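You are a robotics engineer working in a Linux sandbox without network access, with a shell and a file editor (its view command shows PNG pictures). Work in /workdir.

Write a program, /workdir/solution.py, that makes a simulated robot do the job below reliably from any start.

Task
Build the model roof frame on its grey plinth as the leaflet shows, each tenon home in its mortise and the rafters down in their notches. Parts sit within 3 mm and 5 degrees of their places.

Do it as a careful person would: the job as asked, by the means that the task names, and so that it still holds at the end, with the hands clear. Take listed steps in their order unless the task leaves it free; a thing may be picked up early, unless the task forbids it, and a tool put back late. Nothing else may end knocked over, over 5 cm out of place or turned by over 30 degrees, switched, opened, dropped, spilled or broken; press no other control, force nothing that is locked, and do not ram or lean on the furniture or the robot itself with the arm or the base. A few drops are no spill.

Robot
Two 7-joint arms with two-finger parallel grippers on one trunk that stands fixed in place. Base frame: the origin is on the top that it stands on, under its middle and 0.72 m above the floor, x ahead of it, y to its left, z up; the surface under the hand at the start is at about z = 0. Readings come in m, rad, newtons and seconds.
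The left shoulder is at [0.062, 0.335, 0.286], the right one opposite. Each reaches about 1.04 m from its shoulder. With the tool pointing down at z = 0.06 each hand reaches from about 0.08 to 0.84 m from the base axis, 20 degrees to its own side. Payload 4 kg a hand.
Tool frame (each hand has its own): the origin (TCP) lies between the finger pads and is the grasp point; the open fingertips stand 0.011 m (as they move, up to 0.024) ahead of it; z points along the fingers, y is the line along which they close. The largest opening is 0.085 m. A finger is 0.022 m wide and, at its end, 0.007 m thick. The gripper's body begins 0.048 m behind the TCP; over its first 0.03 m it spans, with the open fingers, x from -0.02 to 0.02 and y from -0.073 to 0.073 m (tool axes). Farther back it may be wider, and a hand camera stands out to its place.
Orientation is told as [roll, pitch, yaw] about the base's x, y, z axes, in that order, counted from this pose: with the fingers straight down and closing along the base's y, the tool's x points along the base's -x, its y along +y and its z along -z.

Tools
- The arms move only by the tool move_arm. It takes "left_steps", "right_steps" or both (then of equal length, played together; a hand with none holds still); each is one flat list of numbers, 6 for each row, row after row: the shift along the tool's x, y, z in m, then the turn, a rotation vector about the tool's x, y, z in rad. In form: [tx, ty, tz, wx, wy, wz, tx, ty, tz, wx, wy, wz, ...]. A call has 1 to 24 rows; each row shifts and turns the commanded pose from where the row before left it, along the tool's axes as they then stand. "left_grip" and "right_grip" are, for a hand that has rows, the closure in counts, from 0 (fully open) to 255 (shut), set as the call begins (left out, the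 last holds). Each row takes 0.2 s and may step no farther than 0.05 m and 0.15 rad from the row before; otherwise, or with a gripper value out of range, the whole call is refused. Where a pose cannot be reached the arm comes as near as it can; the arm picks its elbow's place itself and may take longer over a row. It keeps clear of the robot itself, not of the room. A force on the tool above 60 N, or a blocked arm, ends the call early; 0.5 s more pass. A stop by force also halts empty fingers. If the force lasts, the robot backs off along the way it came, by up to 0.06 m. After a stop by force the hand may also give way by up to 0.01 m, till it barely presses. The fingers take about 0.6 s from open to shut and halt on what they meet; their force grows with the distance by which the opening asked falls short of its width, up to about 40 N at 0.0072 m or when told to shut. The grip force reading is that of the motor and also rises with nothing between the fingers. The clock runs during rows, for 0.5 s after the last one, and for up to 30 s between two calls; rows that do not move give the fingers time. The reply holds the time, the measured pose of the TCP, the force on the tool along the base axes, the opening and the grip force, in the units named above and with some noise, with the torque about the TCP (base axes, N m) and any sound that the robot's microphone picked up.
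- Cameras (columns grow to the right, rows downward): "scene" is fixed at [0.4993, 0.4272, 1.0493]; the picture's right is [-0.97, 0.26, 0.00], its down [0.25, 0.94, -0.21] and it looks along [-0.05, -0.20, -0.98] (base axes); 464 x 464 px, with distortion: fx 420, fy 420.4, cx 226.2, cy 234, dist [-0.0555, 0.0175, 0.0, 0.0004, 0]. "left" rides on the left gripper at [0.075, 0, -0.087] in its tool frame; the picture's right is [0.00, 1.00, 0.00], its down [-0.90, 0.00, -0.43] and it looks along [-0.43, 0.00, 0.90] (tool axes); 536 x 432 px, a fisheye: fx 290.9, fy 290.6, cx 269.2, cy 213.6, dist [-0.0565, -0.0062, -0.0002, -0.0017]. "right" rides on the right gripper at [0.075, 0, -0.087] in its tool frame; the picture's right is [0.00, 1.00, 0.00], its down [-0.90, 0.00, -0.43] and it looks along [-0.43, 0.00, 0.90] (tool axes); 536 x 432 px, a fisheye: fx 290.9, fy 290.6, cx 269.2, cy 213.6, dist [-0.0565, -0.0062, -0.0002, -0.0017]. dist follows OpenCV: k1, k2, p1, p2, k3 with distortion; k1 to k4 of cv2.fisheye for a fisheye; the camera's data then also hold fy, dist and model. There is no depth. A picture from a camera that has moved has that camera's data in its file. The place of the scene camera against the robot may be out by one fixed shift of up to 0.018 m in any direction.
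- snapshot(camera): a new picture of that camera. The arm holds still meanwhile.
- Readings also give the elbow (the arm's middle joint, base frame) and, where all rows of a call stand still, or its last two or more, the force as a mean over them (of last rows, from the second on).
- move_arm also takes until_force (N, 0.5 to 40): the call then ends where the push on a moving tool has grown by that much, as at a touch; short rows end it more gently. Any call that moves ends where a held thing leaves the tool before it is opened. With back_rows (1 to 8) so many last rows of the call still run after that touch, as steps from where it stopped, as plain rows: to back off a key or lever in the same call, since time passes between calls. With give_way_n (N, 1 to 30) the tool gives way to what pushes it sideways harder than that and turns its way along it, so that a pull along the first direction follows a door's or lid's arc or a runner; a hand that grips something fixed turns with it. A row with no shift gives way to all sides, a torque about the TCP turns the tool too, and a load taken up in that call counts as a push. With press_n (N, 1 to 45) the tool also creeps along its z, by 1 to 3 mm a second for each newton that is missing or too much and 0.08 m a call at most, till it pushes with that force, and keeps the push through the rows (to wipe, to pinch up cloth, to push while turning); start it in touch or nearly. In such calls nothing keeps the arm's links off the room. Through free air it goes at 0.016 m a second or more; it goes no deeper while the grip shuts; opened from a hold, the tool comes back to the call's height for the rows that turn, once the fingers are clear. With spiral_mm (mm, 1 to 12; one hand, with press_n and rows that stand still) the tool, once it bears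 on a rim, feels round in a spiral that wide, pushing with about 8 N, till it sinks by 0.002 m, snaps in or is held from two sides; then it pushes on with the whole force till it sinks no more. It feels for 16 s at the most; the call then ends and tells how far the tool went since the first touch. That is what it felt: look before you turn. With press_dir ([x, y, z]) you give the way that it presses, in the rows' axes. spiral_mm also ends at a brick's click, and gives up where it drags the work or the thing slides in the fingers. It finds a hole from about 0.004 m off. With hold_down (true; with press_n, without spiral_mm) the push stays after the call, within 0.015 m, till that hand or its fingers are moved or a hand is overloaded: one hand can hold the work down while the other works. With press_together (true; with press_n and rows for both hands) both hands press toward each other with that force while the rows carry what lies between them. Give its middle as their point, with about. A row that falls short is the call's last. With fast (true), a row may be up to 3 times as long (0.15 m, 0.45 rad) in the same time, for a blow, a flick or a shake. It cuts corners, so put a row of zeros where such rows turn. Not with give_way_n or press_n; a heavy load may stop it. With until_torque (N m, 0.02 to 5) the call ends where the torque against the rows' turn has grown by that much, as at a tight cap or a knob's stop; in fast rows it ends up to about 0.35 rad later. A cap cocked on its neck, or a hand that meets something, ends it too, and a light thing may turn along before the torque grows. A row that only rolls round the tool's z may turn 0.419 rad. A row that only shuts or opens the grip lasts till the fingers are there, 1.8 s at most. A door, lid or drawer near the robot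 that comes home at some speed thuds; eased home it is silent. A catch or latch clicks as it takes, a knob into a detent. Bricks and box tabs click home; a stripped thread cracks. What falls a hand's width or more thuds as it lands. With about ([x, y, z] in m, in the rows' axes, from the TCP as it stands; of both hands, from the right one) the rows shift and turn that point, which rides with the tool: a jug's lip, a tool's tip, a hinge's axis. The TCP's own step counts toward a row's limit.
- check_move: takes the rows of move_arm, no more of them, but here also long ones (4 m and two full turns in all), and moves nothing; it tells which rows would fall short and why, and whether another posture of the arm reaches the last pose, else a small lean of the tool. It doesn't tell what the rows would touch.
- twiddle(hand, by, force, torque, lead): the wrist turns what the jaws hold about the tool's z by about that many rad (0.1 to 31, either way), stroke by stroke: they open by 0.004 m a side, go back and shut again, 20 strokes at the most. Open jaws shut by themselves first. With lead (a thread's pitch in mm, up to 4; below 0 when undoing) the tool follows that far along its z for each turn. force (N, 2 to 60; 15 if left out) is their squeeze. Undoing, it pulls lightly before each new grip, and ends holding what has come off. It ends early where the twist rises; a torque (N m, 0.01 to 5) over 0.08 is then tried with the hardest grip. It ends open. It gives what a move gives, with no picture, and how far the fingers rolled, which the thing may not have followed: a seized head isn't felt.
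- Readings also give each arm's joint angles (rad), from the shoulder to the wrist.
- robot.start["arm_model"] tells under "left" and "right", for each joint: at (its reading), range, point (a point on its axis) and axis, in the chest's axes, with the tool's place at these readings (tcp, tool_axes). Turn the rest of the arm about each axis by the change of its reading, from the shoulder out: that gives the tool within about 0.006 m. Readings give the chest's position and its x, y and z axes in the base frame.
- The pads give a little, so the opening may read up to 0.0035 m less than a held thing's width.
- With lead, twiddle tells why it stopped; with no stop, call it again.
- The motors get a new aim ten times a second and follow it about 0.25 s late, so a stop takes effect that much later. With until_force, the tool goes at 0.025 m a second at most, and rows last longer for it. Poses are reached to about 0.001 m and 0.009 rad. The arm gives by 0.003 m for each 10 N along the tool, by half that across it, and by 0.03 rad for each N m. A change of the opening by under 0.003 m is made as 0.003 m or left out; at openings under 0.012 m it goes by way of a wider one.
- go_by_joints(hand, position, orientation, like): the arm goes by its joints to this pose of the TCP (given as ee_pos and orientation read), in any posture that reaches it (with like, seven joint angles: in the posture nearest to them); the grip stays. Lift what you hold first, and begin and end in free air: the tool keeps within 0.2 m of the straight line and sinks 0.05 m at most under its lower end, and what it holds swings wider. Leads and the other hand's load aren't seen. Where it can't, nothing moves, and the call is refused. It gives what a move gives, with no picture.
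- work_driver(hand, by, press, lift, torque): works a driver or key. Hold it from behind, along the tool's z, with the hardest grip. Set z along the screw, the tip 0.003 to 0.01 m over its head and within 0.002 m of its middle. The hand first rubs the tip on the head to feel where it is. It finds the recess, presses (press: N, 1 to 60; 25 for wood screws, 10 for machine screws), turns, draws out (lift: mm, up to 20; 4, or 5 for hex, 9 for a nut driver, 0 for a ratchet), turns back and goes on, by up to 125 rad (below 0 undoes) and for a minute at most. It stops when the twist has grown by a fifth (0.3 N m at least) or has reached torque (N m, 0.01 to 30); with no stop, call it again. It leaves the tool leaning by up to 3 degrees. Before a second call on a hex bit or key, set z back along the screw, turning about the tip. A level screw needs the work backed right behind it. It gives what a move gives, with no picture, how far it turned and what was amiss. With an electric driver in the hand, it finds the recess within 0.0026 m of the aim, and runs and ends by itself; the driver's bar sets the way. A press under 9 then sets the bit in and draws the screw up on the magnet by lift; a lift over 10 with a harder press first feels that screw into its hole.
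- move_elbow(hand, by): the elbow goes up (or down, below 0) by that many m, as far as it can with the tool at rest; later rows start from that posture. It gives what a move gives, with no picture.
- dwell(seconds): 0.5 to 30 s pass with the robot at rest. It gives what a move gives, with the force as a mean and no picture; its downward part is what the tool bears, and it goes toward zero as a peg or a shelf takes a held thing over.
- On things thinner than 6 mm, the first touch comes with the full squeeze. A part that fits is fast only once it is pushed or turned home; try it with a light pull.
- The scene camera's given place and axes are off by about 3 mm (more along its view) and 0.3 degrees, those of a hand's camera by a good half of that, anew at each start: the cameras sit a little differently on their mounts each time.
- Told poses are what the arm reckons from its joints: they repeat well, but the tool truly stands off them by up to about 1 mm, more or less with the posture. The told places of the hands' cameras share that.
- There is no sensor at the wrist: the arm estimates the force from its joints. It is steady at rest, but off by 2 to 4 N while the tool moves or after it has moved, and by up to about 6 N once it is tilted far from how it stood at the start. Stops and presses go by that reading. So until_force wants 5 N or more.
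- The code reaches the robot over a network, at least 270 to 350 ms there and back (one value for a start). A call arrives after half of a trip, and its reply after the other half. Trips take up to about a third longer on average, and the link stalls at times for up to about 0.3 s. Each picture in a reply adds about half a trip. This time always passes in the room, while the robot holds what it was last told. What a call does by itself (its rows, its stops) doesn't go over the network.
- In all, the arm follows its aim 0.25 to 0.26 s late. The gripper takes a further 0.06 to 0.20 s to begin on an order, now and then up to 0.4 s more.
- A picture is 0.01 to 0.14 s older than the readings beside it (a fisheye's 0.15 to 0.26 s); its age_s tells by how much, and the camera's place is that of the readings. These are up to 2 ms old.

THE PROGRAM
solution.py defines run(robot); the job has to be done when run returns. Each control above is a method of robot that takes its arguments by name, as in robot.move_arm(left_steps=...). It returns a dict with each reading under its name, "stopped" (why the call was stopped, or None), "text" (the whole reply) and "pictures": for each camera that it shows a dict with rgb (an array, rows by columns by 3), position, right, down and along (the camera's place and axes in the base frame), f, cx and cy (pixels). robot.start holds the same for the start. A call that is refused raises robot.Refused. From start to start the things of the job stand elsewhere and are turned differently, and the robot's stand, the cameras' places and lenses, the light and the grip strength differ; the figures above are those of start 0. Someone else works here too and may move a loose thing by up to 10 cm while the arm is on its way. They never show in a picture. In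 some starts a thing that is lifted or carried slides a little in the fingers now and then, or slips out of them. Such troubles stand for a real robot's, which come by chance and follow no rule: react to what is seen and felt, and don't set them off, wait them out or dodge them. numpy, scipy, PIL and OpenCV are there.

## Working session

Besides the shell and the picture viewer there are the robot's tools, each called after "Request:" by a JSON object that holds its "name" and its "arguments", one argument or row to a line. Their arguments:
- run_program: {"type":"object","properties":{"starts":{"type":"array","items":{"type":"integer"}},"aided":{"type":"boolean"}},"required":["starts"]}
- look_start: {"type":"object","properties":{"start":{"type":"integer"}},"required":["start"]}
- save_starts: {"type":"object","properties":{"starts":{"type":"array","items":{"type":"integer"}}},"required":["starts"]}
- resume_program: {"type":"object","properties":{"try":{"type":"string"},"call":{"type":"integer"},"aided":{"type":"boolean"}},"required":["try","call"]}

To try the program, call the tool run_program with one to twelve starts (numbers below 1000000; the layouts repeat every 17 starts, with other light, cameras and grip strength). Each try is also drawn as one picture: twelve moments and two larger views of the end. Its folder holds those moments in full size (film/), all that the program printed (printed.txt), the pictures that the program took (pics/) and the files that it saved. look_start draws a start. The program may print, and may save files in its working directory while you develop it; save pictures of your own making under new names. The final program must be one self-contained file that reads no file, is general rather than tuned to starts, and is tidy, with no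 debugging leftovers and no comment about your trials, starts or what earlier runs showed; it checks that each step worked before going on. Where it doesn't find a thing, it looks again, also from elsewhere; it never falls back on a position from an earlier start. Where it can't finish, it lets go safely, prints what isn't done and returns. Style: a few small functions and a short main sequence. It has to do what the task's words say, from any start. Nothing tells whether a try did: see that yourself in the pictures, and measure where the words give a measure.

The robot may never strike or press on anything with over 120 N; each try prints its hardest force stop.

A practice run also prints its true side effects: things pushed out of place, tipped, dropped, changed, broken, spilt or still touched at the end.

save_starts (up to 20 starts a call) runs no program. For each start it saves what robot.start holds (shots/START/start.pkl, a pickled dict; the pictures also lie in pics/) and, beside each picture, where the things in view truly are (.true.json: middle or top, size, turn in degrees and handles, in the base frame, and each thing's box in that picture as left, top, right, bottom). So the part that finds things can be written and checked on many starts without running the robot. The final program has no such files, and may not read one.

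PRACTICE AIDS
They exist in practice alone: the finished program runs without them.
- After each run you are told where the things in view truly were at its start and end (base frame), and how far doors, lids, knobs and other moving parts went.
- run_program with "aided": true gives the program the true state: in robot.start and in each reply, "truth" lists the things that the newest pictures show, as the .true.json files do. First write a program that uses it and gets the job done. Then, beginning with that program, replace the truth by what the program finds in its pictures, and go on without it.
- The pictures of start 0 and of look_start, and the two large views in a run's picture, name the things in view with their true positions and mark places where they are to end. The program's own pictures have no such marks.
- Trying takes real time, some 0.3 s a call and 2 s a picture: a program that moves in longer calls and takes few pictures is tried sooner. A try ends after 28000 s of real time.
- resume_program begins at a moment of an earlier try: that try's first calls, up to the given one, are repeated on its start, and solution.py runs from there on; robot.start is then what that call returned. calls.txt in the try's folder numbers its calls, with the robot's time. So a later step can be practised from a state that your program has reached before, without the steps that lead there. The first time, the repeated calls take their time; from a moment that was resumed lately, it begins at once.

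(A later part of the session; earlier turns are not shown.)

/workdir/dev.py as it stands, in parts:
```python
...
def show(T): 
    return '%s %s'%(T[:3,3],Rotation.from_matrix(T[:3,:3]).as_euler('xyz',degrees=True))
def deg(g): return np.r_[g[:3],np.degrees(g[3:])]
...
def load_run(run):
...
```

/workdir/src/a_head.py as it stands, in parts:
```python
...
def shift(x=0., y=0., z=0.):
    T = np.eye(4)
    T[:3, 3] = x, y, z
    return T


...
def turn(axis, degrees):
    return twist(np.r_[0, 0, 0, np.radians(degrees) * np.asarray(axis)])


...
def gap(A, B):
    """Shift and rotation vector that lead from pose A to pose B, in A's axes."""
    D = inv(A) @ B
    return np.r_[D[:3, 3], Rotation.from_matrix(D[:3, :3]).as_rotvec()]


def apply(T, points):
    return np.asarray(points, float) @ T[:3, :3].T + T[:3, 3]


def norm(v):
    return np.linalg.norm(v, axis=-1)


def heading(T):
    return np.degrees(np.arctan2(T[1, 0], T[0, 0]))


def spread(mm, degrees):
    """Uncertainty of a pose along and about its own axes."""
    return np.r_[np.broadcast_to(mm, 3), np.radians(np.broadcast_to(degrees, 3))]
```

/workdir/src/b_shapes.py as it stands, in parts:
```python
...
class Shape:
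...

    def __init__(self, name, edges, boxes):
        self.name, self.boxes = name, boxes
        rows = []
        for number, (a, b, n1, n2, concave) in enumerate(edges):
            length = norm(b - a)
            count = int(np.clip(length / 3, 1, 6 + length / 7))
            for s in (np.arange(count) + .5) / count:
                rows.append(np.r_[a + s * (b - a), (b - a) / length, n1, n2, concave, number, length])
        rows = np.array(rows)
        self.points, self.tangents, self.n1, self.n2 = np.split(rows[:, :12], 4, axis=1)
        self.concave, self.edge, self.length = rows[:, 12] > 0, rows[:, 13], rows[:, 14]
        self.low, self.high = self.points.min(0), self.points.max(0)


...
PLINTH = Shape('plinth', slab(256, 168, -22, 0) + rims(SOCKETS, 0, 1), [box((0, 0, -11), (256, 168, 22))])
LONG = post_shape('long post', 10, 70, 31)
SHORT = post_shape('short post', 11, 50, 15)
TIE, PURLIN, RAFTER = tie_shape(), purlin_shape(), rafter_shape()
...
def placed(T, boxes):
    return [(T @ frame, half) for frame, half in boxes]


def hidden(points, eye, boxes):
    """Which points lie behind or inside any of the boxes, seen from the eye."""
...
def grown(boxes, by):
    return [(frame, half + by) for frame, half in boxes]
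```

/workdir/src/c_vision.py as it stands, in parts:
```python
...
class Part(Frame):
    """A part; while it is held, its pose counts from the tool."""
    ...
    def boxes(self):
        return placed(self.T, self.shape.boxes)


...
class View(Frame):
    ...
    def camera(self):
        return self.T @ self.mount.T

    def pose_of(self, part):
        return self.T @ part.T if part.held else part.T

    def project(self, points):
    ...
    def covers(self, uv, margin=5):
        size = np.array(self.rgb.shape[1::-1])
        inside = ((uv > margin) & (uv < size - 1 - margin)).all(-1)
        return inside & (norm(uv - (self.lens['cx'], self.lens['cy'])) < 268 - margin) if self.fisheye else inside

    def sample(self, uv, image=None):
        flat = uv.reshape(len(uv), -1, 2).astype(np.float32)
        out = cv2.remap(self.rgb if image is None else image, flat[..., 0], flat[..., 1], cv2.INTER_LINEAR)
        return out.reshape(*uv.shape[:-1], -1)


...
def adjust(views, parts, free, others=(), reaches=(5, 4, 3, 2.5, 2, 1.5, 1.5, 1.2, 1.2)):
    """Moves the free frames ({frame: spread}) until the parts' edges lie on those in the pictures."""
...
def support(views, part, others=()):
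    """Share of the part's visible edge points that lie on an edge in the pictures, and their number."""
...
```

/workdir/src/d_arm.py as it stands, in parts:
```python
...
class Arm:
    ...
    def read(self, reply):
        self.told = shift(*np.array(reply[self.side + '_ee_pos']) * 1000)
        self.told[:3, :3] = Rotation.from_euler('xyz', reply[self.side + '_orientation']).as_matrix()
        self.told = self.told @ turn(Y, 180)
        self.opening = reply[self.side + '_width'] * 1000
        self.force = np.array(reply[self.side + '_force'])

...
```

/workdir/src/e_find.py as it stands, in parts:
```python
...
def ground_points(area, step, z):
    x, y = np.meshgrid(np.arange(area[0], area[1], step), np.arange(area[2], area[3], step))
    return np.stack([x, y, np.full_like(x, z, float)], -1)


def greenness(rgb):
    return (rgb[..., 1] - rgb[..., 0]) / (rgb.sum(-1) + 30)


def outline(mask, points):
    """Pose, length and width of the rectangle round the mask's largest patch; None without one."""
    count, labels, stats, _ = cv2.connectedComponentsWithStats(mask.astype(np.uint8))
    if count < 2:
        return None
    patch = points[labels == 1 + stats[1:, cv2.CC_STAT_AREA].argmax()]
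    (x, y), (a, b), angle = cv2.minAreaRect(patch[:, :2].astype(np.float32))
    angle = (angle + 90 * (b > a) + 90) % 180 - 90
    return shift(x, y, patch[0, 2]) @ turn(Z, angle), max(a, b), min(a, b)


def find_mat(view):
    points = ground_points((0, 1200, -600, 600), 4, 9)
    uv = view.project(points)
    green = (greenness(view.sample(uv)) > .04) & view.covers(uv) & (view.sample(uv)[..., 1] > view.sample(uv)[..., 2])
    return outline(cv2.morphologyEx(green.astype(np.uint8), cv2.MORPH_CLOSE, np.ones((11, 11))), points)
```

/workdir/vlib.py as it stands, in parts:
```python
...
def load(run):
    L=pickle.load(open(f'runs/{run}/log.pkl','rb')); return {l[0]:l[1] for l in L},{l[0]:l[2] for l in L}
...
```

View /workdir/v/a.png

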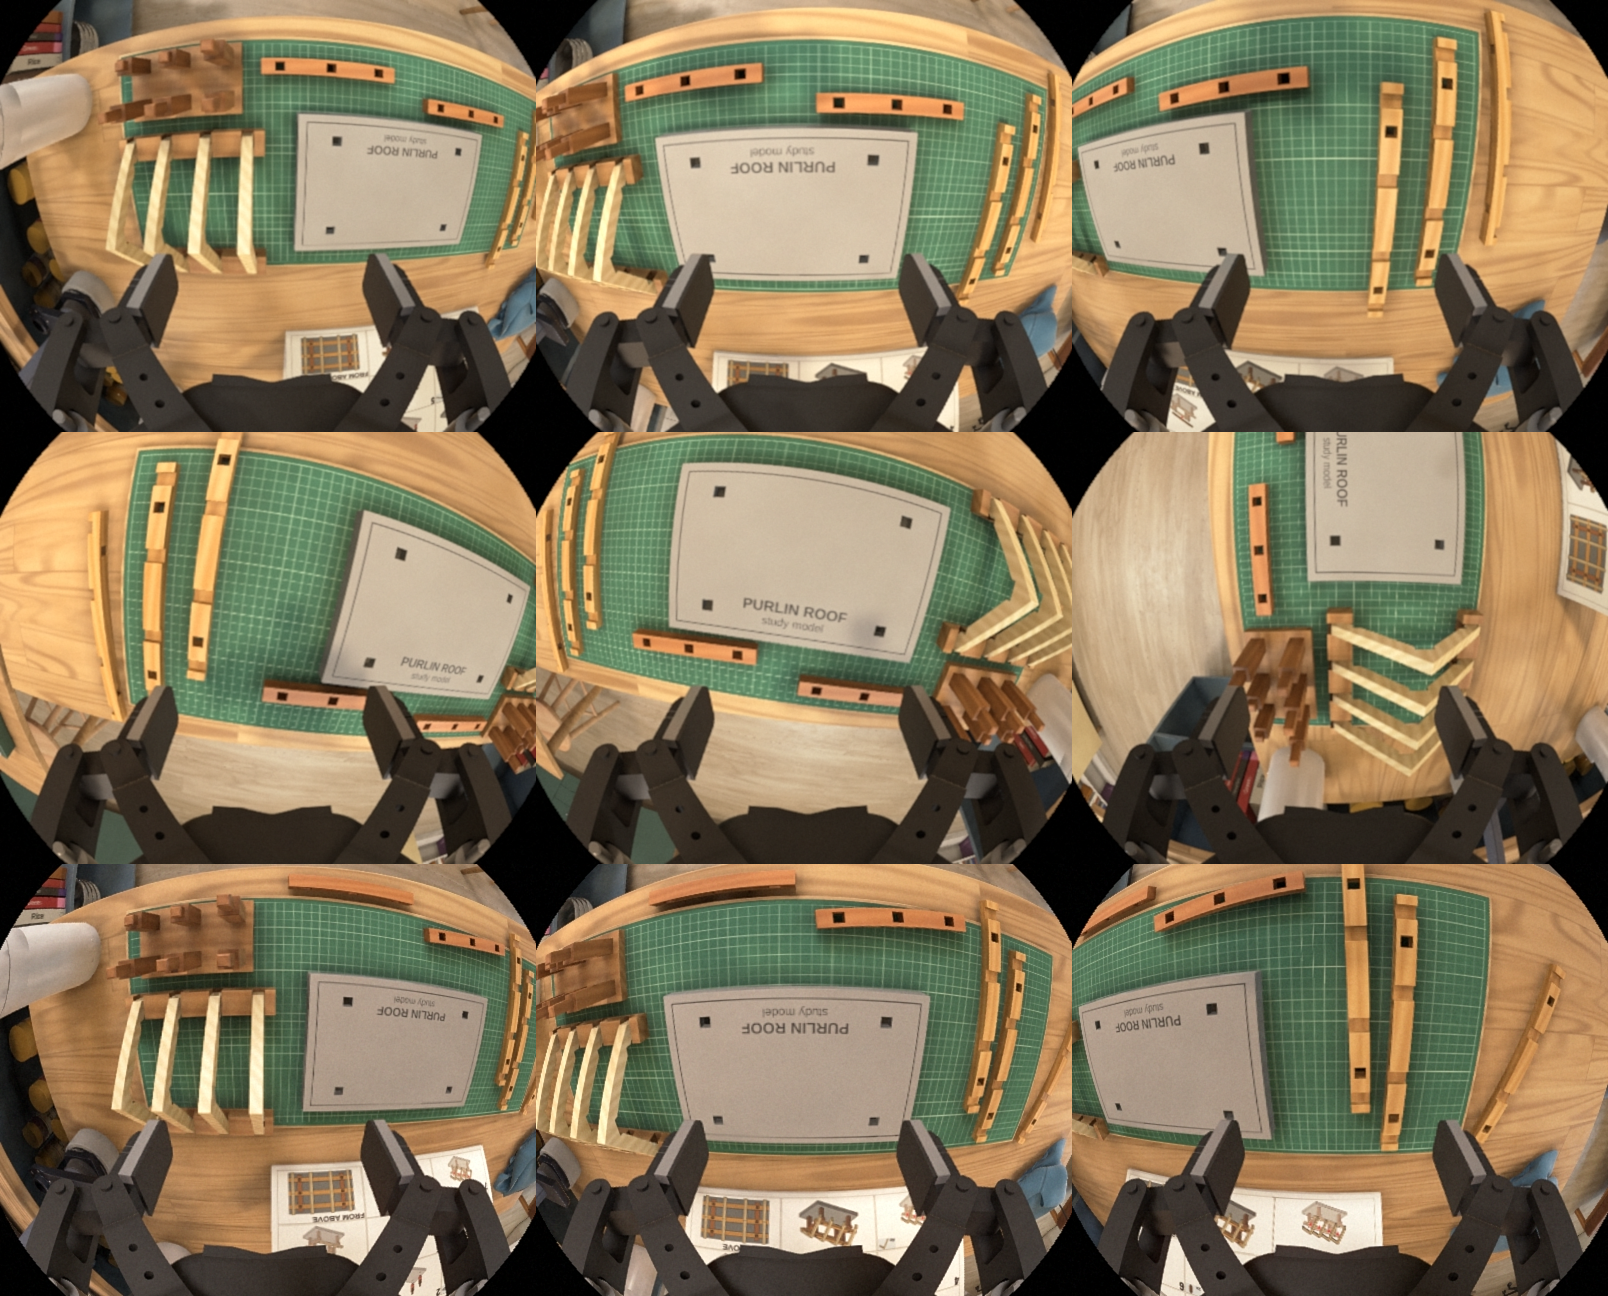

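```bash
cd /workdir; cat >> src/e_find.py <<'E'
def find_plinth(views, mat):
    """The plinth's rough pose: the large grey patch on the mat."""
    points = apply(mat, ground_points((-340, 340, -150, 150), 2, 22))
    votes = seen = 0
    for view in views:
        uv = view.project(points)
        rgb = view.sample(uv)
        valid = view.covers(uv) & (rgb.max(-1) > 70)
        votes = votes + valid * (rgb.min(-1) > .68 * rgb.max(-1))
        seen = seen + valid
    grey = cv2.morphologyEx((votes > .5 * seen).astype(np.uint8), cv2.MORPH_OPEN, np.ones((7, 7)))
    return outline(grey, points)


class EdgeMap:
    """How well the pictures show a wooden edge of a given direction over each spot of an area."""

    STEP, PAD, HALF, SCALE = 2, 66, 400, 230

    def __init__(self, views, area):
        self.corner = np.array(area[::2], float)
        self.size = ((np.array(area[1::2]) - self.corner) // self.STEP).astype(int)
        self.rays = ground_points((-self.HALF, self.HALF) * 2, 1, -self.SCALE) / self.SCALE
        self.sights = [self.straight_down(view) for view in views]
        self.directions, self.levels = {}, {}

    def straight_down(self, view):
        """The eye, the colour gradients and the weight of a picture redrawn as if it looked straight down."""
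        eye = view.camera()[:3, 3]
        uv = view.project(eye + self.rays)
        rgb = view.sample(uv)
        coarse = eye + 400 * self.rays[4::8, 4::8]
        hand = hidden(coarse.reshape(-1, 3), eye, grown(placed(view.T, view.hand), 2)).reshape(coarse.shape[:2])
        weight = (view.covers(uv) & ~hand.repeat(8, 0).repeat(8, 1)) / norm(self.rays) ** 3
        wood = cv2.dilate((greenness(rgb) < -.025).astype(np.float32), np.ones((5, 5)))
        gx, gy = (cv2.Sobel(rgb, -1, *order, scale=.25) for order in ((1, 0), (0, 1)))
        return eye, [(a * b).sum(-1) * wood for a, b in ((gx, gx), (gx, gy), (gy, gy))], weight.astype(np.float32)

    def along(self, tangent):
        if tangent not in self.directions:
            way = np.array(tangent[:2]) + (tangent[2] * self.rays[..., :2] if tangent[2] else 0)
            c, s = np.moveaxis(way / (norm(way)[..., None] + 1e-9), -1, 0).astype(np.float32)
            self.directions[tangent] = maps = []
            for _, (xx, xy, yy), _ in self.sights:
                lengthwise = abs(c * c * xx + 2 * c * s * xy + s * s * yy)
                clear = np.sqrt(abs(xx + yy - lengthwise)) - np.sqrt(lengthwise)
                maps.append(cv2.dilate(np.clip((clear - 4) * 10, 0, 255).astype(np.uint8), np.ones((3, 3))))
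        return self.directions[tangent]

    def level(self, z, tangent):
        if (z, tangent) not in self.levels:
            total, weights = 0, 1e-7
            for (eye, _, weight), strength in zip(self.sights, self.along(tangent)):
                k = self.SCALE / max(eye[2] - z, 20)
                origin = (self.corner - self.PAD * self.STEP - eye[:2]) * k + self.HALF
                w, e = (cv2.warpAffine(image, np.c_[np.eye(2) * k * self.STEP, origin], self.size + 2 * self.PAD,
                                       flags=cv2.WARP_INVERSE_MAP | cv2.INTER_LINEAR) for image in (weight, strength))
                total, weights = total + w * e * k, weights + w * k
            self.levels[z, tangent] = (total / weights).astype(np.uint8)
        return self.levels[z, tangent]

    def score(self, shape, T):
        """Match of the shape's upper and upright edges, for the pose T shifted to each spot."""
        up = T[2, :3]
        top = (np.maximum(shape.n1 @ up, shape.n2 @ up) > .5) & ~shape.concave
        upright = (abs(shape.tangents @ up) > .9) & (shape.length > 25)
        index = np.flatnonzero(top | upright)
        total = np.zeros(self.size[::-1], np.uint16)
        for point, tangent in zip(apply(T, shape.points[index]), shape.tangents[index] @ T[:3, :3].T):
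            tangent = np.round(4 * tangent * np.sign(tangent @ (.0101, .1003, 1))) + 0.
            i, j = np.round(point[:2] / self.STEP).astype(int) + self.PAD
            total += self.level(round(point[2] / 3) * 3, tuple(tangent))[j:j + self.size[1], i:i + self.size[0]]
        return total * np.float32(1 / 255 / len(index))

    def peaks(self, shape, poses, count):
        """The best few places of the shape, among the given poses and all their shifts."""
        best, which = np.zeros(self.size[::-1], np.float32), np.zeros(self.size[::-1], int)
        for number, T in enumerate(poses):
            score = self.score(shape, T)
            which[score > best] = number
            best = np.maximum(best, score)
        found = []
        for _ in range(count):
            j, i = np.unravel_index(best.argmax(), best.shape)
            found.append((best[j, i], shift(*(self.corner + self.STEP * np.array([i, j]))) @ poses[which[j, i]]))
            cv2.circle(best, (i, j), 5, 0, -1)
        return found


def resting(shape, R, ground):
    """The pose R raised so that the shape just touches the ground."""
    return shift(0, 0, ground - apply(R, shape.points)[:, 2].min()) @ R


E
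cat > t3.py <<'E'
from dev import *
import time,json
def truth(s):
    T={}
    for c in ['scene','left','right']:
        for t in json.load(open(f'shots/{s%17}/pics/000_{c}.true.json'))['things']: T[(t['name'],tuple(t['centre']))]=t
    return list(T.values())
def calib(run):
    d,arm,V=load_run(run)
    mat,a,b=find_mat(V[0]); V=V[1:7]
    T,a,b=find_plinth(V,mat); P=Part(PLINTH,T); M=arm.mount.T.copy()
    adjust(V,[P],{P:spread((8,8,4),(.3,.3,3)),arm.mount:spread(3,.5)},reaches=(10,8,6,5,4,3,2,2))
    adjust(V,[P],{P:spread(5,(.1,.1,2)),arm.mount:spread(2,.3),**{v:spread(.5,.1) for v in V}})
    print(run,a,b,show(T),'->',show(P.T),deg(gap(M,arm.mount.T)),support(V,P))
    return arm,V,P,mat
if __name__=='__main__':
  for run in sys.argv[1:]:
    arm,V,P,mat=calib(run); tr=truth(int(run.split('start')[1]))
    t=time.time(); E=EdgeMap(V,(100,1050,-20,440)); print('map',time.time()-t)
    h=heading(P.T)
    for shape,poses,n in [(LONG,[resting(LONG,turn(Z,h),11)],8),(SHORT,[resting(SHORT,turn(Z,h),10)],8),(RAFTER,[resting(RAFTER,turn(Z,h+90),11)],8),
        (TIE,[resting(TIE,turn(Z,a),g) for a in np.arange(0,180,2.) for g in (0,9)],6),(TIE,[resting(TIE,turn(Z,a)@turn(X,90),g) for a in np.arange(0,180,2.) for g in (0,9)],6),
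        (PURLIN,[resting(PURLIN,turn(Z,a),g) for a in np.arange(0,180,1.) for g in (0,9)],10),(PURLIN,[resting(PURLIN,turn(Z,a)@turn(X,90),g) for a in np.arange(0,360,1.) for g in (0,9)],10)]:
        t=time.time(); pk=E.peaks(shape,poses,n); out=[]
        for sc,T in pk:
            dd=min(norm(np.array(x['centre'][:2])*1000-T[:2,3]) for x in tr if all(w in x['name'] for w in shape.name.split()))
            out.append('%.2f%s'%(sc,'*' if dd<5 else '(%d)'%dd))
        print('  ',shape.name,'%.1fs'%(time.time()-t),' '.join(out))
E
python3 t3.py 007_start13 006_start4 006_start1
```

```text
007_start13 484.23577880859375 270.7864685058594 [523.4  219.02  31.  ] [ 0.    0.   -2.73] -> [522.75 220.71  30.42] [ 0.19  0.74 -1.74] [ 4.15  1.38  0.82  0.25 -0.7  -0.34] (np.float32(0.30253285), 1170)
map 0.6372084617614746
   long post 0.2s 0.72* 0.72(12) 0.71* 0.71(44) 0.66(12) 0.64(46) 0.64(22) 0.63(46)
   short post 0.1s 0.81* 0.70(10) 0.68* 0.65(53) 0.65(59) 0.64(49) 0.63(76) 0.62(75)
   rafter pair 0.4s 0.86* 0.85* 0.85* 0.84* 0.72(11) 0.61(13) 0.61(13) 0.59(12)
   tie beam 0.7s 0.98* 0.94* 0.80(222) 0.78(175) 0.78(213) 0.78(199)
   tie beam 0.4s 0.96* 0.95* 0.85(196) 0.85(203) 0.85(233) 0.84(168)
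   notched beam 1.4s 0.82* 0.79* 0.69(9) 0.68(11) 0.68(11) 0.67(13) 0.62(21) 0.61(21) 0.60(21) 0.59(25)
   notched beam 1.7s 0.77* 0.74* 0.71(11) 0.70(13) 0.67(9) 0.67* 0.67(21) 0.67(15) 0.65(19) 0.64(25)
006_start4 438.9621887207031 271.0218505859375 [496.12 203.17  31.  ] [ 0.    0.   -4.35] -> [495.53 203.06  31.29] [ 0.48  0.81 -3.52] [ 0.84  1.54  0.91  0.2  -0.38  0.16] (np.float32(0.41949725), 1092)
map 0.6654798984527588
   long post 0.2s 0.66(17) 0.65(303) 0.65(308) 0.65(44) 0.63(47) 0.63(294) 0.62(13) 0.62(317)
   short post 0.1s 0.73* 0.66* 0.66(75) 0.65(76) 0.65(371) 0.64(399) 0.64(391) 0.64(407)
   rafter pair 0.3s 0.84* 0.82* 0.79* 0.73* 0.70(8) 0.64(196) 0.63(7) 0.61(201)
   tie beam 0.7s 0.79* 0.72(17) 0.68(20) 0.67(380) 0.67(21) 0.67(377)
   tie beam 0.4s 0.86(15) 0.82(20) 0.81(376) 0.81* 0.80(217) 0.80(386)
   notched beam 1.5s 0.67* 0.64* 0.60(10) 0.58(12) 0.57(330) 0.57(349) 0.57(5) 0.56(6) 0.56(265) 0.55(360)
   notched beam 1.8s 0.67(361) 0.66(334) 0.66(357) 0.66(260) 0.66* 0.65(342) 0.65(309) 0.65(273) 0.65(345) 0.64(288)
006_start1 356.1393737792969 219.94564819335938 [564.53 213.12  31.  ] [ 0.    0.   -1.53] -> [562.64 213.2   31.97] [-0.37 -0.05 -0.81] [ 0.73  2.75  1.17  0.09  0.06 -0.05] (np.float32(0.73279494), 1130)
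map 0.5720648765563965
   long post 0.2s 0.86* 0.73* 0.73(9) 0.67(11) 0.65* 0.63(21) 0.62(46) 0.62*
   short post 0.1s 0.80* 0.73(49) 0.68(48) 0.67(52) 0.65* 0.63(71) 0.63(48) 0.62(11)
   rafter pair 0.4s 0.91* 0.88* 0.87* 0.82* 0.63(11) 0.62(12) 0.61(17) 0.61(10)
   tie beam 0.7s 0.98* 0.83(170) 0.83(67) 0.83(163) 0.83(125) 0.82(115)
   tie beam 0.4s 0.98* 0.95(131) 0.94(91) 0.94(175) 0.93(125) 0.93(163)
   notched beam 1.5s 0.98* 0.97* 0.96* 0.75(14) 0.75(13) 0.75(12) 0.74(11) 0.74(12) 0.72(12) 0.66(24)
   notched beam 1.7s 0.88* 0.87* 0.86* 0.76(12) 0.76(12) 0.76(12) 0.75(13) 0.75(12) 0.73(13) 0.72(24)
```

```bash
cd /workdir; python3 - <<'E'
s=open('src/e_find.py').read()
s=s.replace("""        votes = votes + valid * (rgb.min(-1) > .68 * rgb.max(-1))
""","""        votes = votes + valid * (rgb.min(-1) > .65 * rgb.max(-1)) * (greenness(rgb) < .03)
""").replace("np.ones((7, 7)))\n    return outline(grey","np.ones((5, 5)))\n    return outline(grey")
open('src/e_find.py','w').write(s)
E
cat > t4.py <<'E'
from t3 import *
def col(V,pts):
    out=[]
    for v in V:
        uv=v.project(pts); ok=v.covers(uv)&~hidden(pts,v.camera()[:3,3],grown(placed(v.T,v.hand),3))
        if ok.sum()>3: out.append(np.median(v.sample(uv[ok]),0))
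    return np.array(out)
for run in sys.argv[1:]:
    arm,V,P,mat=calib(run); tr=truth(int(run.split('start')[1]))
    W=col(V,apply(P.T,ground_points((-60,60,-40,20),10,0).reshape(-1,3))); w=np.median(W,0); print('  white',w,W[:,1])
    def f(pts):
        c=np.median(col(V,pts),0)/w; return '(%.2f %.2f %.2f)'%(np.log(c[0]/c[1]),np.log(c[1]/c[2]),c[1])
    o=['table '+f(ground_points((400,700,30,50),10,0).reshape(-1,3)),'mat '+f(apply(P.T,ground_points((-100,100,95,105),3,-22).reshape(-1,3)))]
    for t in tr:
        c=np.array(t['centre'])*1000
        if 'beam' in t['name'] and t['tilt']<20:
            u=turn(Z,t['yaw']+90*('tie' in t['name']))[:3,0]; o.append(t['name'][:7]+f(c+8*Z+np.outer(np.linspace(-30,30,9),u)))
    t=[t for t in tr if 'raft' in t['name']][0]; c=np.array(t['centre'])*1000
    for sg in (-1,1): o.append('raft'+f(c+np.array([(0,sg*y,56-y) for y in range(10,60,5)])))
    t=[t for t in tr if 'long' in t['name']][0]; c=np.array(t['centre'])*1000
    o.append('post'+f(c+np.array([(0,0,y) for y in range(-10,40,5)])))
    print('  ',' '.join(o))
E
python3 t4.py 006_start{1,3,4} 007_start{11,12,13,16}
```

```text
006_start1 260.0000305175781 172.0 [563.29 203.49  31.  ] [ 0.    0.   -0.67] -> [562.41 203.53  31.9 ] [ 0.01 -0.04 -0.8 ] [ 0.69  2.36  1.29 -0.04  0.05 -0.11] (np.float32(0.9334732), 1088)
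  white [173.67 161.63 142.86] [154.92 166.21 172.64 147.   157.06 183.92]
   table (0.19 0.30 0.92) mat (-0.37 0.15 0.68) model t(0.31 0.25 0.84) notched(0.23 0.44 0.99) notched(0.20 0.41 1.08) notched(0.22 0.40 1.02) raft(0.09 0.26 1.14) raft(-0.03 0.10 1.44) post(0.30 0.37 0.46)
006_start3 258.00006103515625 170.0 [506.56 186.42  31.  ] [ 0.    0.   -0.36] -> [507.74 187.27  31.23] [-0.01 -0.09 -0.34] [ 1.31 -0.98 -1.04  0.19 -0.03 -0.06] (np.float32(0.9801189), 1041)
  white [177.41 158.74 143.47] [162.46 148.83 152.   163.62 157.99 159.49]
   table (0.19 0.30 0.89) mat (-0.42 0.17 0.63) model t(0.31 0.36 0.88) model t(0.30 0.34 0.88) notched(0.23 0.46 1.00) notched(0.23 0.46 0.99) notched(0.21 0.44 1.03) raft(0.15 0.29 0.96) raft(-0.04 0.12 1.45) post(0.32 0.47 0.44)
006_start4 262.0000305175781 172.00001525878906 [487.31 175.07  31.  ] [ 0.    0.   -2.53] -> [487.11 175.11  32.08] [ 0.07 -0.05 -2.83] [ 1.71 -0.63 -0.73 -0.02  0.25 -0.05] (np.float32(0.92580557), 1103)
  white [171.19 152.13 135.47] [152.43 158.27 151.83 135.17 156.76 146.78]
   table (0.19 0.34 0.78) mat (-0.41 0.15 0.73) model t(0.32 0.35 0.84) notched(0.21 0.41 1.06) notched(0.19 0.40 1.07) notched(0.23 0.41 1.02) raft(0.12 0.29 1.06) raft(-0.04 0.14 1.52) post(0.32 0.52 0.49)
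007_start11 260.0000305175781 170.0 [510.97 177.46  31.  ] [ 0.    0.   -0.48] -> [509.29 178.15  31.44] [ 0.16 -0.08 -0.49] [ 0.94 -1.52 -0.68 -0.21  0.05  0.21] (np.float32(0.916258), 1109)
  white [161.62 146.55 127.18] [146.72 138.23 146.38 147.42 152.03 139.68]
   table (0.21 0.35 0.79) mat (-0.43 0.16 0.68) model t(0.33 0.32 0.84) model t(0.36 0.36 0.82) notched(0.22 0.45 1.06) notched(0.21 0.38 1.10) notched(0.24 0.44 1.05) raft(0.16 0.30 1.06) raft(-0.00 0.15 1.43) post(0.33 0.43 0.49)
007_start12 256.0 170.0 [478. 181.  31.] [0. 0. 0.] -> [478.9  179.62  31.53] [0.02 0.08 0.23] [ 0.12  0.62 -0.96 -0.16  0.08 -0.1 ] (np.float32(0.94775265), 1017)
  white [165.19 152.9  138.33] [147.09 165.67 172.41 140.95 152.49 153.3 ]
   table (0.20 0.30 0.85) mat (-0.41 0.13 0.72) notched(0.21 0.44 1.08) notched(0.23 0.46 1.01) notched(0.23 0.45 1.06) raft(0.07 0.25 1.18) raft(0.02 0.18 1.31) post(0.35 0.62 0.43)
007_start13 257.3910217285156 168.8274383544922 [495.59 191.76  31.  ] [ 0.    0.   -1.68] -> [495.96 191.26  29.93] [ 0.02  0.07 -1.77] [-0.27 -0.76 -1.62  0.07  0.18 -0.1 ] (np.float32(0.92076784), 1031)
  white [203.41 185.74 161.6 ] [182.04 197.42 186.73 186.04 185.44 180.84]
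   table (0.19 0.29 0.87) mat (-0.36 0.16 0.67) model t(0.31 0.28 0.80) model t(0.30 0.31 0.83) notched(0.15 0.36 1.08) notched(0.17 0.39 1.05) raft(0.07 0.24 1.10) raft(-0.01 0.12 1.25) post(0.38 0.55 0.42)
007_start16 260.0000305175781 174.0 [571.69 164.86  31.  ] [ 0.   0.  -3.4] -> [570.01 164.6   31.51] [-0.05 -0.11 -3.31] [-1.97  0.21 -0.42 -0.34 -0.09 -0.14] (np.float32(0.881972), 1113)
  white [214.2  193.31 169.59] [215.54 182.55 191.32 193.61 193.   206.56]
   table (0.17 0.27 0.73) mat (-0.37 0.14 0.67) model t(0.32 0.37 0.79) model t(0.26 0.30 0.90) notched(0.17 0.42 1.00) notched(0.11 0.38 1.06) notched(0.19 0.38 0.98) raft(-0.08 0.20 1.29) raft(-0.06 0.13 1.25) post(0.40 0.57 0.43)
```

```bash
cd /workdir; python3 - <<'E'
s=open('src/b_shapes.py').read()
s=s.replace('''    def __init__(self, name, edges, boxes):
        self.name, self.boxes = name, boxes
''','''    def __init__(self, name, edges, boxes):
        self.name, self.boxes = name, boxes
        self.core = np.vstack([apply(frame, np.outer(np.linspace(-.8, .8, 2 + int(half.max() / 8)),
                                                     half * (np.arange(3) == half.argmax()))) for frame, half in boxes])
''')
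open('src/b_shapes.py','w').write(s)
s=open('src/e_find.py').read()
s=s.replace('''def outline(mask''','''# Each wood's colour against the plinth's, as log red/green, log green/blue and log brightness, and the leeway.
WOODS = {LONG: ((.35, .5, -.8), (.17, .35, .6)), TIE: ((.33, .35, -.25), (.11, .25, .8)),
         PURLIN: ((.21, .45, -.1), (.14, .17, .8)), RAFTER: ((.06, .25, .1), (.2, .25, .7))}
WOODS[SHORT] = WOODS[LONG]


def likeness(view, rgb, shape):
    r, g, b = np.moveaxis(np.log((rgb + 2) / view.mount.white), -1, 0)
    colour, leeway = np.float32(WOODS[shape])
    return np.exp(-(((np.stack([r - g, g - b, g], -1) - colour) / leeway) ** 2).sum(-1))


def outline(mask''')
a=s.index('class EdgeMap'); b=s.index('    def peaks')
s=s[:a]+'''class Evidence:
    """How well the pictures show a wood's colour, or an edge of some direction, over each spot of an area."""

    STEP, PAD, HALF, SCALE = 2, 66, 400, 230

    def __init__(self, views, area):
        self.corner = np.array(area[::2], float)
        self.size = ((np.array(area[1::2]) - self.corner) // self.STEP).astype(int)
        self.rays = ground_points((-self.HALF, self.HALF) * 2, 1, -self.SCALE) / self.SCALE
        self.views = views
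        self.rgb, self.gradients, self.weights = zip(*map(self.straight_down, views))
        self.features, self.levels = {}, {}

    def straight_down(self, view):
        """Colours, gradients and weights of a picture redrawn as if it looked straight down."""
        eye = view.camera()[:3, 3]
        uv = view.project(eye + self.rays)
        rgb = view.sample(uv)
        coarse = eye + 400 * self.rays[4::8, 4::8]
        hand = hidden(coarse.reshape(-1, 3), eye, grown(placed(view.T, view.hand), 2)).reshape(coarse.shape[:2])
        weight = (view.covers(uv) & ~hand.repeat(8, 0).repeat(8, 1)) / norm(self.rays) ** 3
        wood = cv2.dilate((greenness(rgb / view.mount.white * 170) < 0).astype(np.float32), np.ones((5, 5)))
        gx, gy = (cv2.Sobel(rgb, -1, *order, scale=.25) for order in ((1, 0), (0, 1)))
        return rgb, [(a * b).sum(-1) * wood for a, b in ((gx, gx), (gx, gy), (gy, gy))], weight.astype(np.float32)

    def edges(self, tangent):
        way = np.array(tangent[:2]) + (tangent[2] * self.rays[..., :2] if tangent[2] else 0)
        c, s = np.moveaxis(way / (norm(way)[..., None] + 1e-9), -1, 0).astype(np.float32)
        for xx, xy, yy in self.gradients:
            lengthwise = abs(c * c * xx + 2 * c * s * xy + s * s * yy)
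            clear = np.maximum(np.sqrt(abs(xx + yy - lengthwise)) - np.sqrt(lengthwise) - 3, 0)
            yield cv2.dilate(clear / (clear + 10), np.ones((3, 3)))

    def level(self, z, feature):
        """The map at height z for a feature: a shape (its colour) or an edge's direction."""
        if feature not in self.features:
            maps = self.edges(feature) if isinstance(feature, tuple) else map(
                likeness, self.views, self.rgb, itertools.repeat(feature))
            self.features[feature] = [(255 * image).astype(np.uint8) for image in maps]
        if (z, feature) not in self.levels:
            total, weights = 0, 1e-7
            for view, *images in zip(self.views, self.weights, self.features[feature]):
                eye = view.camera()[:3, 3]
                k = self.SCALE / max(eye[2] - z, 20)
                origin = (self.corner - self.PAD * self.STEP - eye[:2]) * k + self.HALF
                w, e = (cv2.warpAffine(image, np.c_[np.eye(2) * k * self.STEP, origin], self.size + 2 * self.PAD,
                                       flags=cv2.WARP_INVERSE_MAP | cv2.INTER_LINEAR) for image in images)
                total, weights = total + w * e * k, weights + w * k
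            self.levels[z, feature] = (total / weights).astype(np.uint8)
        return self.levels[z, feature]

    def mean(self, points, features):
        total = np.zeros(self.size[::-1], np.uint16)
        for point, feature in zip(points, features):
            i, j = np.round(point[:2] / self.STEP).astype(int) + self.PAD
            total += self.level(round(point[2] / 3) * 3, feature)[j:j + self.size[1], i:i + self.size[0]]
        return total * np.float32(1 / 255 / len(points))

    def score(self, shape, T):
        """Match of the shape's colour and its upper and upright edges, for the pose T shifted to each spot."""
        top = (np.maximum(shape.n1 @ T[2, :3], shape.n2 @ T[2, :3]) > .5) & ~shape.concave
        index = top | (abs(shape.tangents @ T[2, :3]) > .9) & (shape.length > 25)
        ways = shape.tangents[index] @ T[:3, :3].T
        ways = np.round(4 * ways * np.sign(ways @ (.0101, .1003, 1))[:, None]) + 0.
        edges = self.mean(apply(T, shape.points[index]), map(tuple, ways))
        return edges * (.3 + .7 * self.mean(apply(T, shape.core), itertools.repeat(shape)))

'''+s[b:]
s+='''def paint(views, part, others):
    """How well the colours inside the part's outline fit its wood."""
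    values = [0.]
    for view in views:
        points = apply(view.pose_of(part), part.shape.core)
        cover = placed(view.T, view.hand) + [b for other in others if other is not part for b in other.boxes()]
        uv = view.project(points)
        uv = uv[view.covers(uv) & ~hidden(points, view.camera()[:3, 3], cover)]
        if len(uv):
            values += list(likeness(view, view.sample(uv), part.shape))
    return np.mean(values)


def best_views(views, T, count=3):
    """The views that see a place from nearest and most steeply."""
    def rank(view):
        sight = view.camera()[:3, 3] - T[:3, 3]
        blocked = hidden(T[None, :3, 3], view.camera()[:3, 3], placed(view.T, view.hand))[0]
        return norm(sight) ** 2 / sight[2] * (1 + .5 * blocked + 2 * ~view.covers(view.project(T[:3, 3]), 30))
    return sorted(views, key=rank)[:count]


def loosely(T, mm=3., degrees=3.):
    """The spread of a resting part's pose: its height and lean are known better than its place and heading."""
    up = abs(T[2, :3])
    return spread(mm * (1 - .6 * up), degrees * (.3 + .7 * up))


'''
open('src/e_find.py','w').write(s)
s=open('t3.py').read()
s=s.replace("    print(run,a,b","    arm.mount.white=np.median([np.median(v.sample(v.project(apply(P.T,ground_points((-60,60,-40,20),10,0)))).reshape(-1,3),0) for v in V],0)\n    if 0: print(run,a,b").replace('EdgeMap','Evidence')
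s=s.replace("""            out.append('%.2f%s'%(sc,'*' if dd<5 else '(%d)'%dd))""","""            p=Part(shape,T); W=best_views(V,T); adjust(W,[p],{p:loosely(T)},[P],(3,3,2,2,1.5,1.2))
            out.append('%.2f/%.2f/%.2f%s'%(sc,support(W,p,[P])[0],paint(W,p,[P]),'*' if dd<5 else '(%d)'%dd))""").replace(',8),(',',7),(').replace(',10)',',6)').replace('],6),(TIE','],4),(TIE').replace(',6),\n',',4),\n')
open('t3.py','w').write(s)
E
python3 t3.py 007_start13 006_start4 007_start12
```

```text
map 0.7017524242401123
   long post 0.5s 0.48/0.79/0.53* 0.47/0.54/0.51(6) 0.47/0.70/0.79* 0.45/0.69/0.70* 0.44/0.30/0.56(10) 0.44/0.28/0.56(16) 0.40/0.35/0.77(10)
   short post 0.3s 0.44/0.49/0.79(46) 0.44/0.55/0.83(66) 0.44/0.56/0.54* 0.43/0.28/0.78(36) 0.42/0.32/0.67(55) 0.40/0.33/0.59(50) 0.40/0.32/0.58(51)
   rafter pair 0.7s 0.66/0.72/0.75* 0.60/0.68/0.62* 0.58/0.68/0.59* 0.57/0.67/0.63* 0.48/0.51/0.74(9) 0.43/0.35/0.56(9) 0.40/0.29/0.47(11) 0.38/0.23/0.84(11)
   tie beam 0.9s 0.70/0.95/0.70* 0.70/0.94/0.71* 0.57/0.69/0.75(12) 0.57/0.64/0.71(12)
   tie beam 0.5s 0.69/0.33/0.79* 0.68/0.58/0.71* 0.61/0.45/0.73(14) 0.60/0.63/0.76(12)
   notched beam 1.7s 0.67/0.90/0.66* 0.61/0.91/0.62* 0.51/0.57/0.64(13) 0.49/0.58/0.64(13) 0.48/0.48/0.64(11) 0.46/0.49/0.70(25)
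   notched beam 1.8s 0.61/0.53/0.71* 0.56/0.81/0.55* 0.53/0.44/0.68(13) 0.53/0.63/0.62* 0.52/0.37/0.68(11) 0.51/0.42/0.71(23)
map 0.7128281593322754
   long post 0.5s 0.55/0.83/0.72* 0.53/0.82/0.66* 0.51/0.83/0.74* 0.49/0.76/0.73* 0.48/0.30/0.68(15) 0.46/0.30/0.72(11) 0.45/0.40/0.64(43)
   short post 0.3s 0.49/0.57/0.85(49) 0.49/0.64/0.67* 0.46/0.47/0.73(51) 0.45/0.56/0.79(67) 0.44/0.58/0.45* 0.43/0.26/0.84(53) 0.43/0.31/0.76(54)
   rafter pair 0.7s 0.68/0.69/0.63* 0.59/0.72/0.74* 0.58/0.68/0.65* 0.57/0.64/0.67* 0.48/0.53/0.69(10) 0.44/0.40/0.47(10) 0.37/0.40/0.55(12) 0.35/0.40/0.77(12)
   tie beam 0.9s 0.62/0.92/0.72* 0.49/0.53/0.61* 0.48/0.62/0.73(11) 0.48/0.66/0.75(13)
   tie beam 0.5s 0.61/0.78/0.66* 0.60/0.44/0.68* 0.54/0.47/0.71(13) 0.53/0.53/0.53(15)
   notched beam 1.7s 0.67/0.90/0.67* 0.64/0.90/0.73* 0.58/0.83/0.63* 0.50/0.54/0.63(12) 0.49/0.65/0.70(12) 0.49/0.55/0.64(12)
   notched beam 1.9s 0.65/0.52/0.80* 0.64/0.59/0.72* 0.55/0.41/0.71(14) 0.54/0.70/0.73* 0.54/0.39/0.74(24) 0.53/0.52/0.69(12)
map 0.6328136920928955
   long post 0.6s 0.45/0.81/0.54* 0.43/0.62/0.77* 0.43/0.76/0.74* 0.42/0.29/0.66(18) 0.41/0.26/0.58(14) 0.41/0.65/0.45* 0.40/0.32/0.62(45)
   short post 0.3s 0.45/0.17/0.82(53) 0.43/0.38/0.78(40) 0.42/0.21/0.79(52) 0.41/0.64/0.59* 0.40/0.50/0.80(66) 0.39/0.21/0.67(54) 0.38/0.25/0.65(14)
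   rafter pair 0.7s 0.73/0.71/0.79* 0.65/0.69/0.62* 0.62/0.71/0.65* 0.55/0.66/0.70* 0.46/0.42/0.75(11) 0.45/0.34/0.80(9) 0.44/0.27/0.86(11) 0.44/0.35/0.50(9)
   tie beam 1.0s 0.50/0.58/0.74* 0.47/0.54/0.79* 0.43/0.43/0.80(13) 0.43/0.49/0.73(13)
   tie beam 0.5s 0.61/0.68/0.76* 0.60/0.77/0.77* 0.53/0.57/0.79(11) 0.53/0.59/0.80(9)
   notched beam 1.7s 0.71/0.94/0.73* 0.70/0.88/0.72* 0.55/0.65/0.70(13) 0.54/0.63/0.70(11) 0.51/0.81/0.64* 0.51/0.56/0.69(11)
   notched beam 1.8s 0.68/0.57/0.82* 0.66/0.61/0.75* 0.56/0.48/0.73(13) 0.56/0.46/0.76(13) 0.56/0.48/0.78(13) 0.56/0.49/0.71(13)
```

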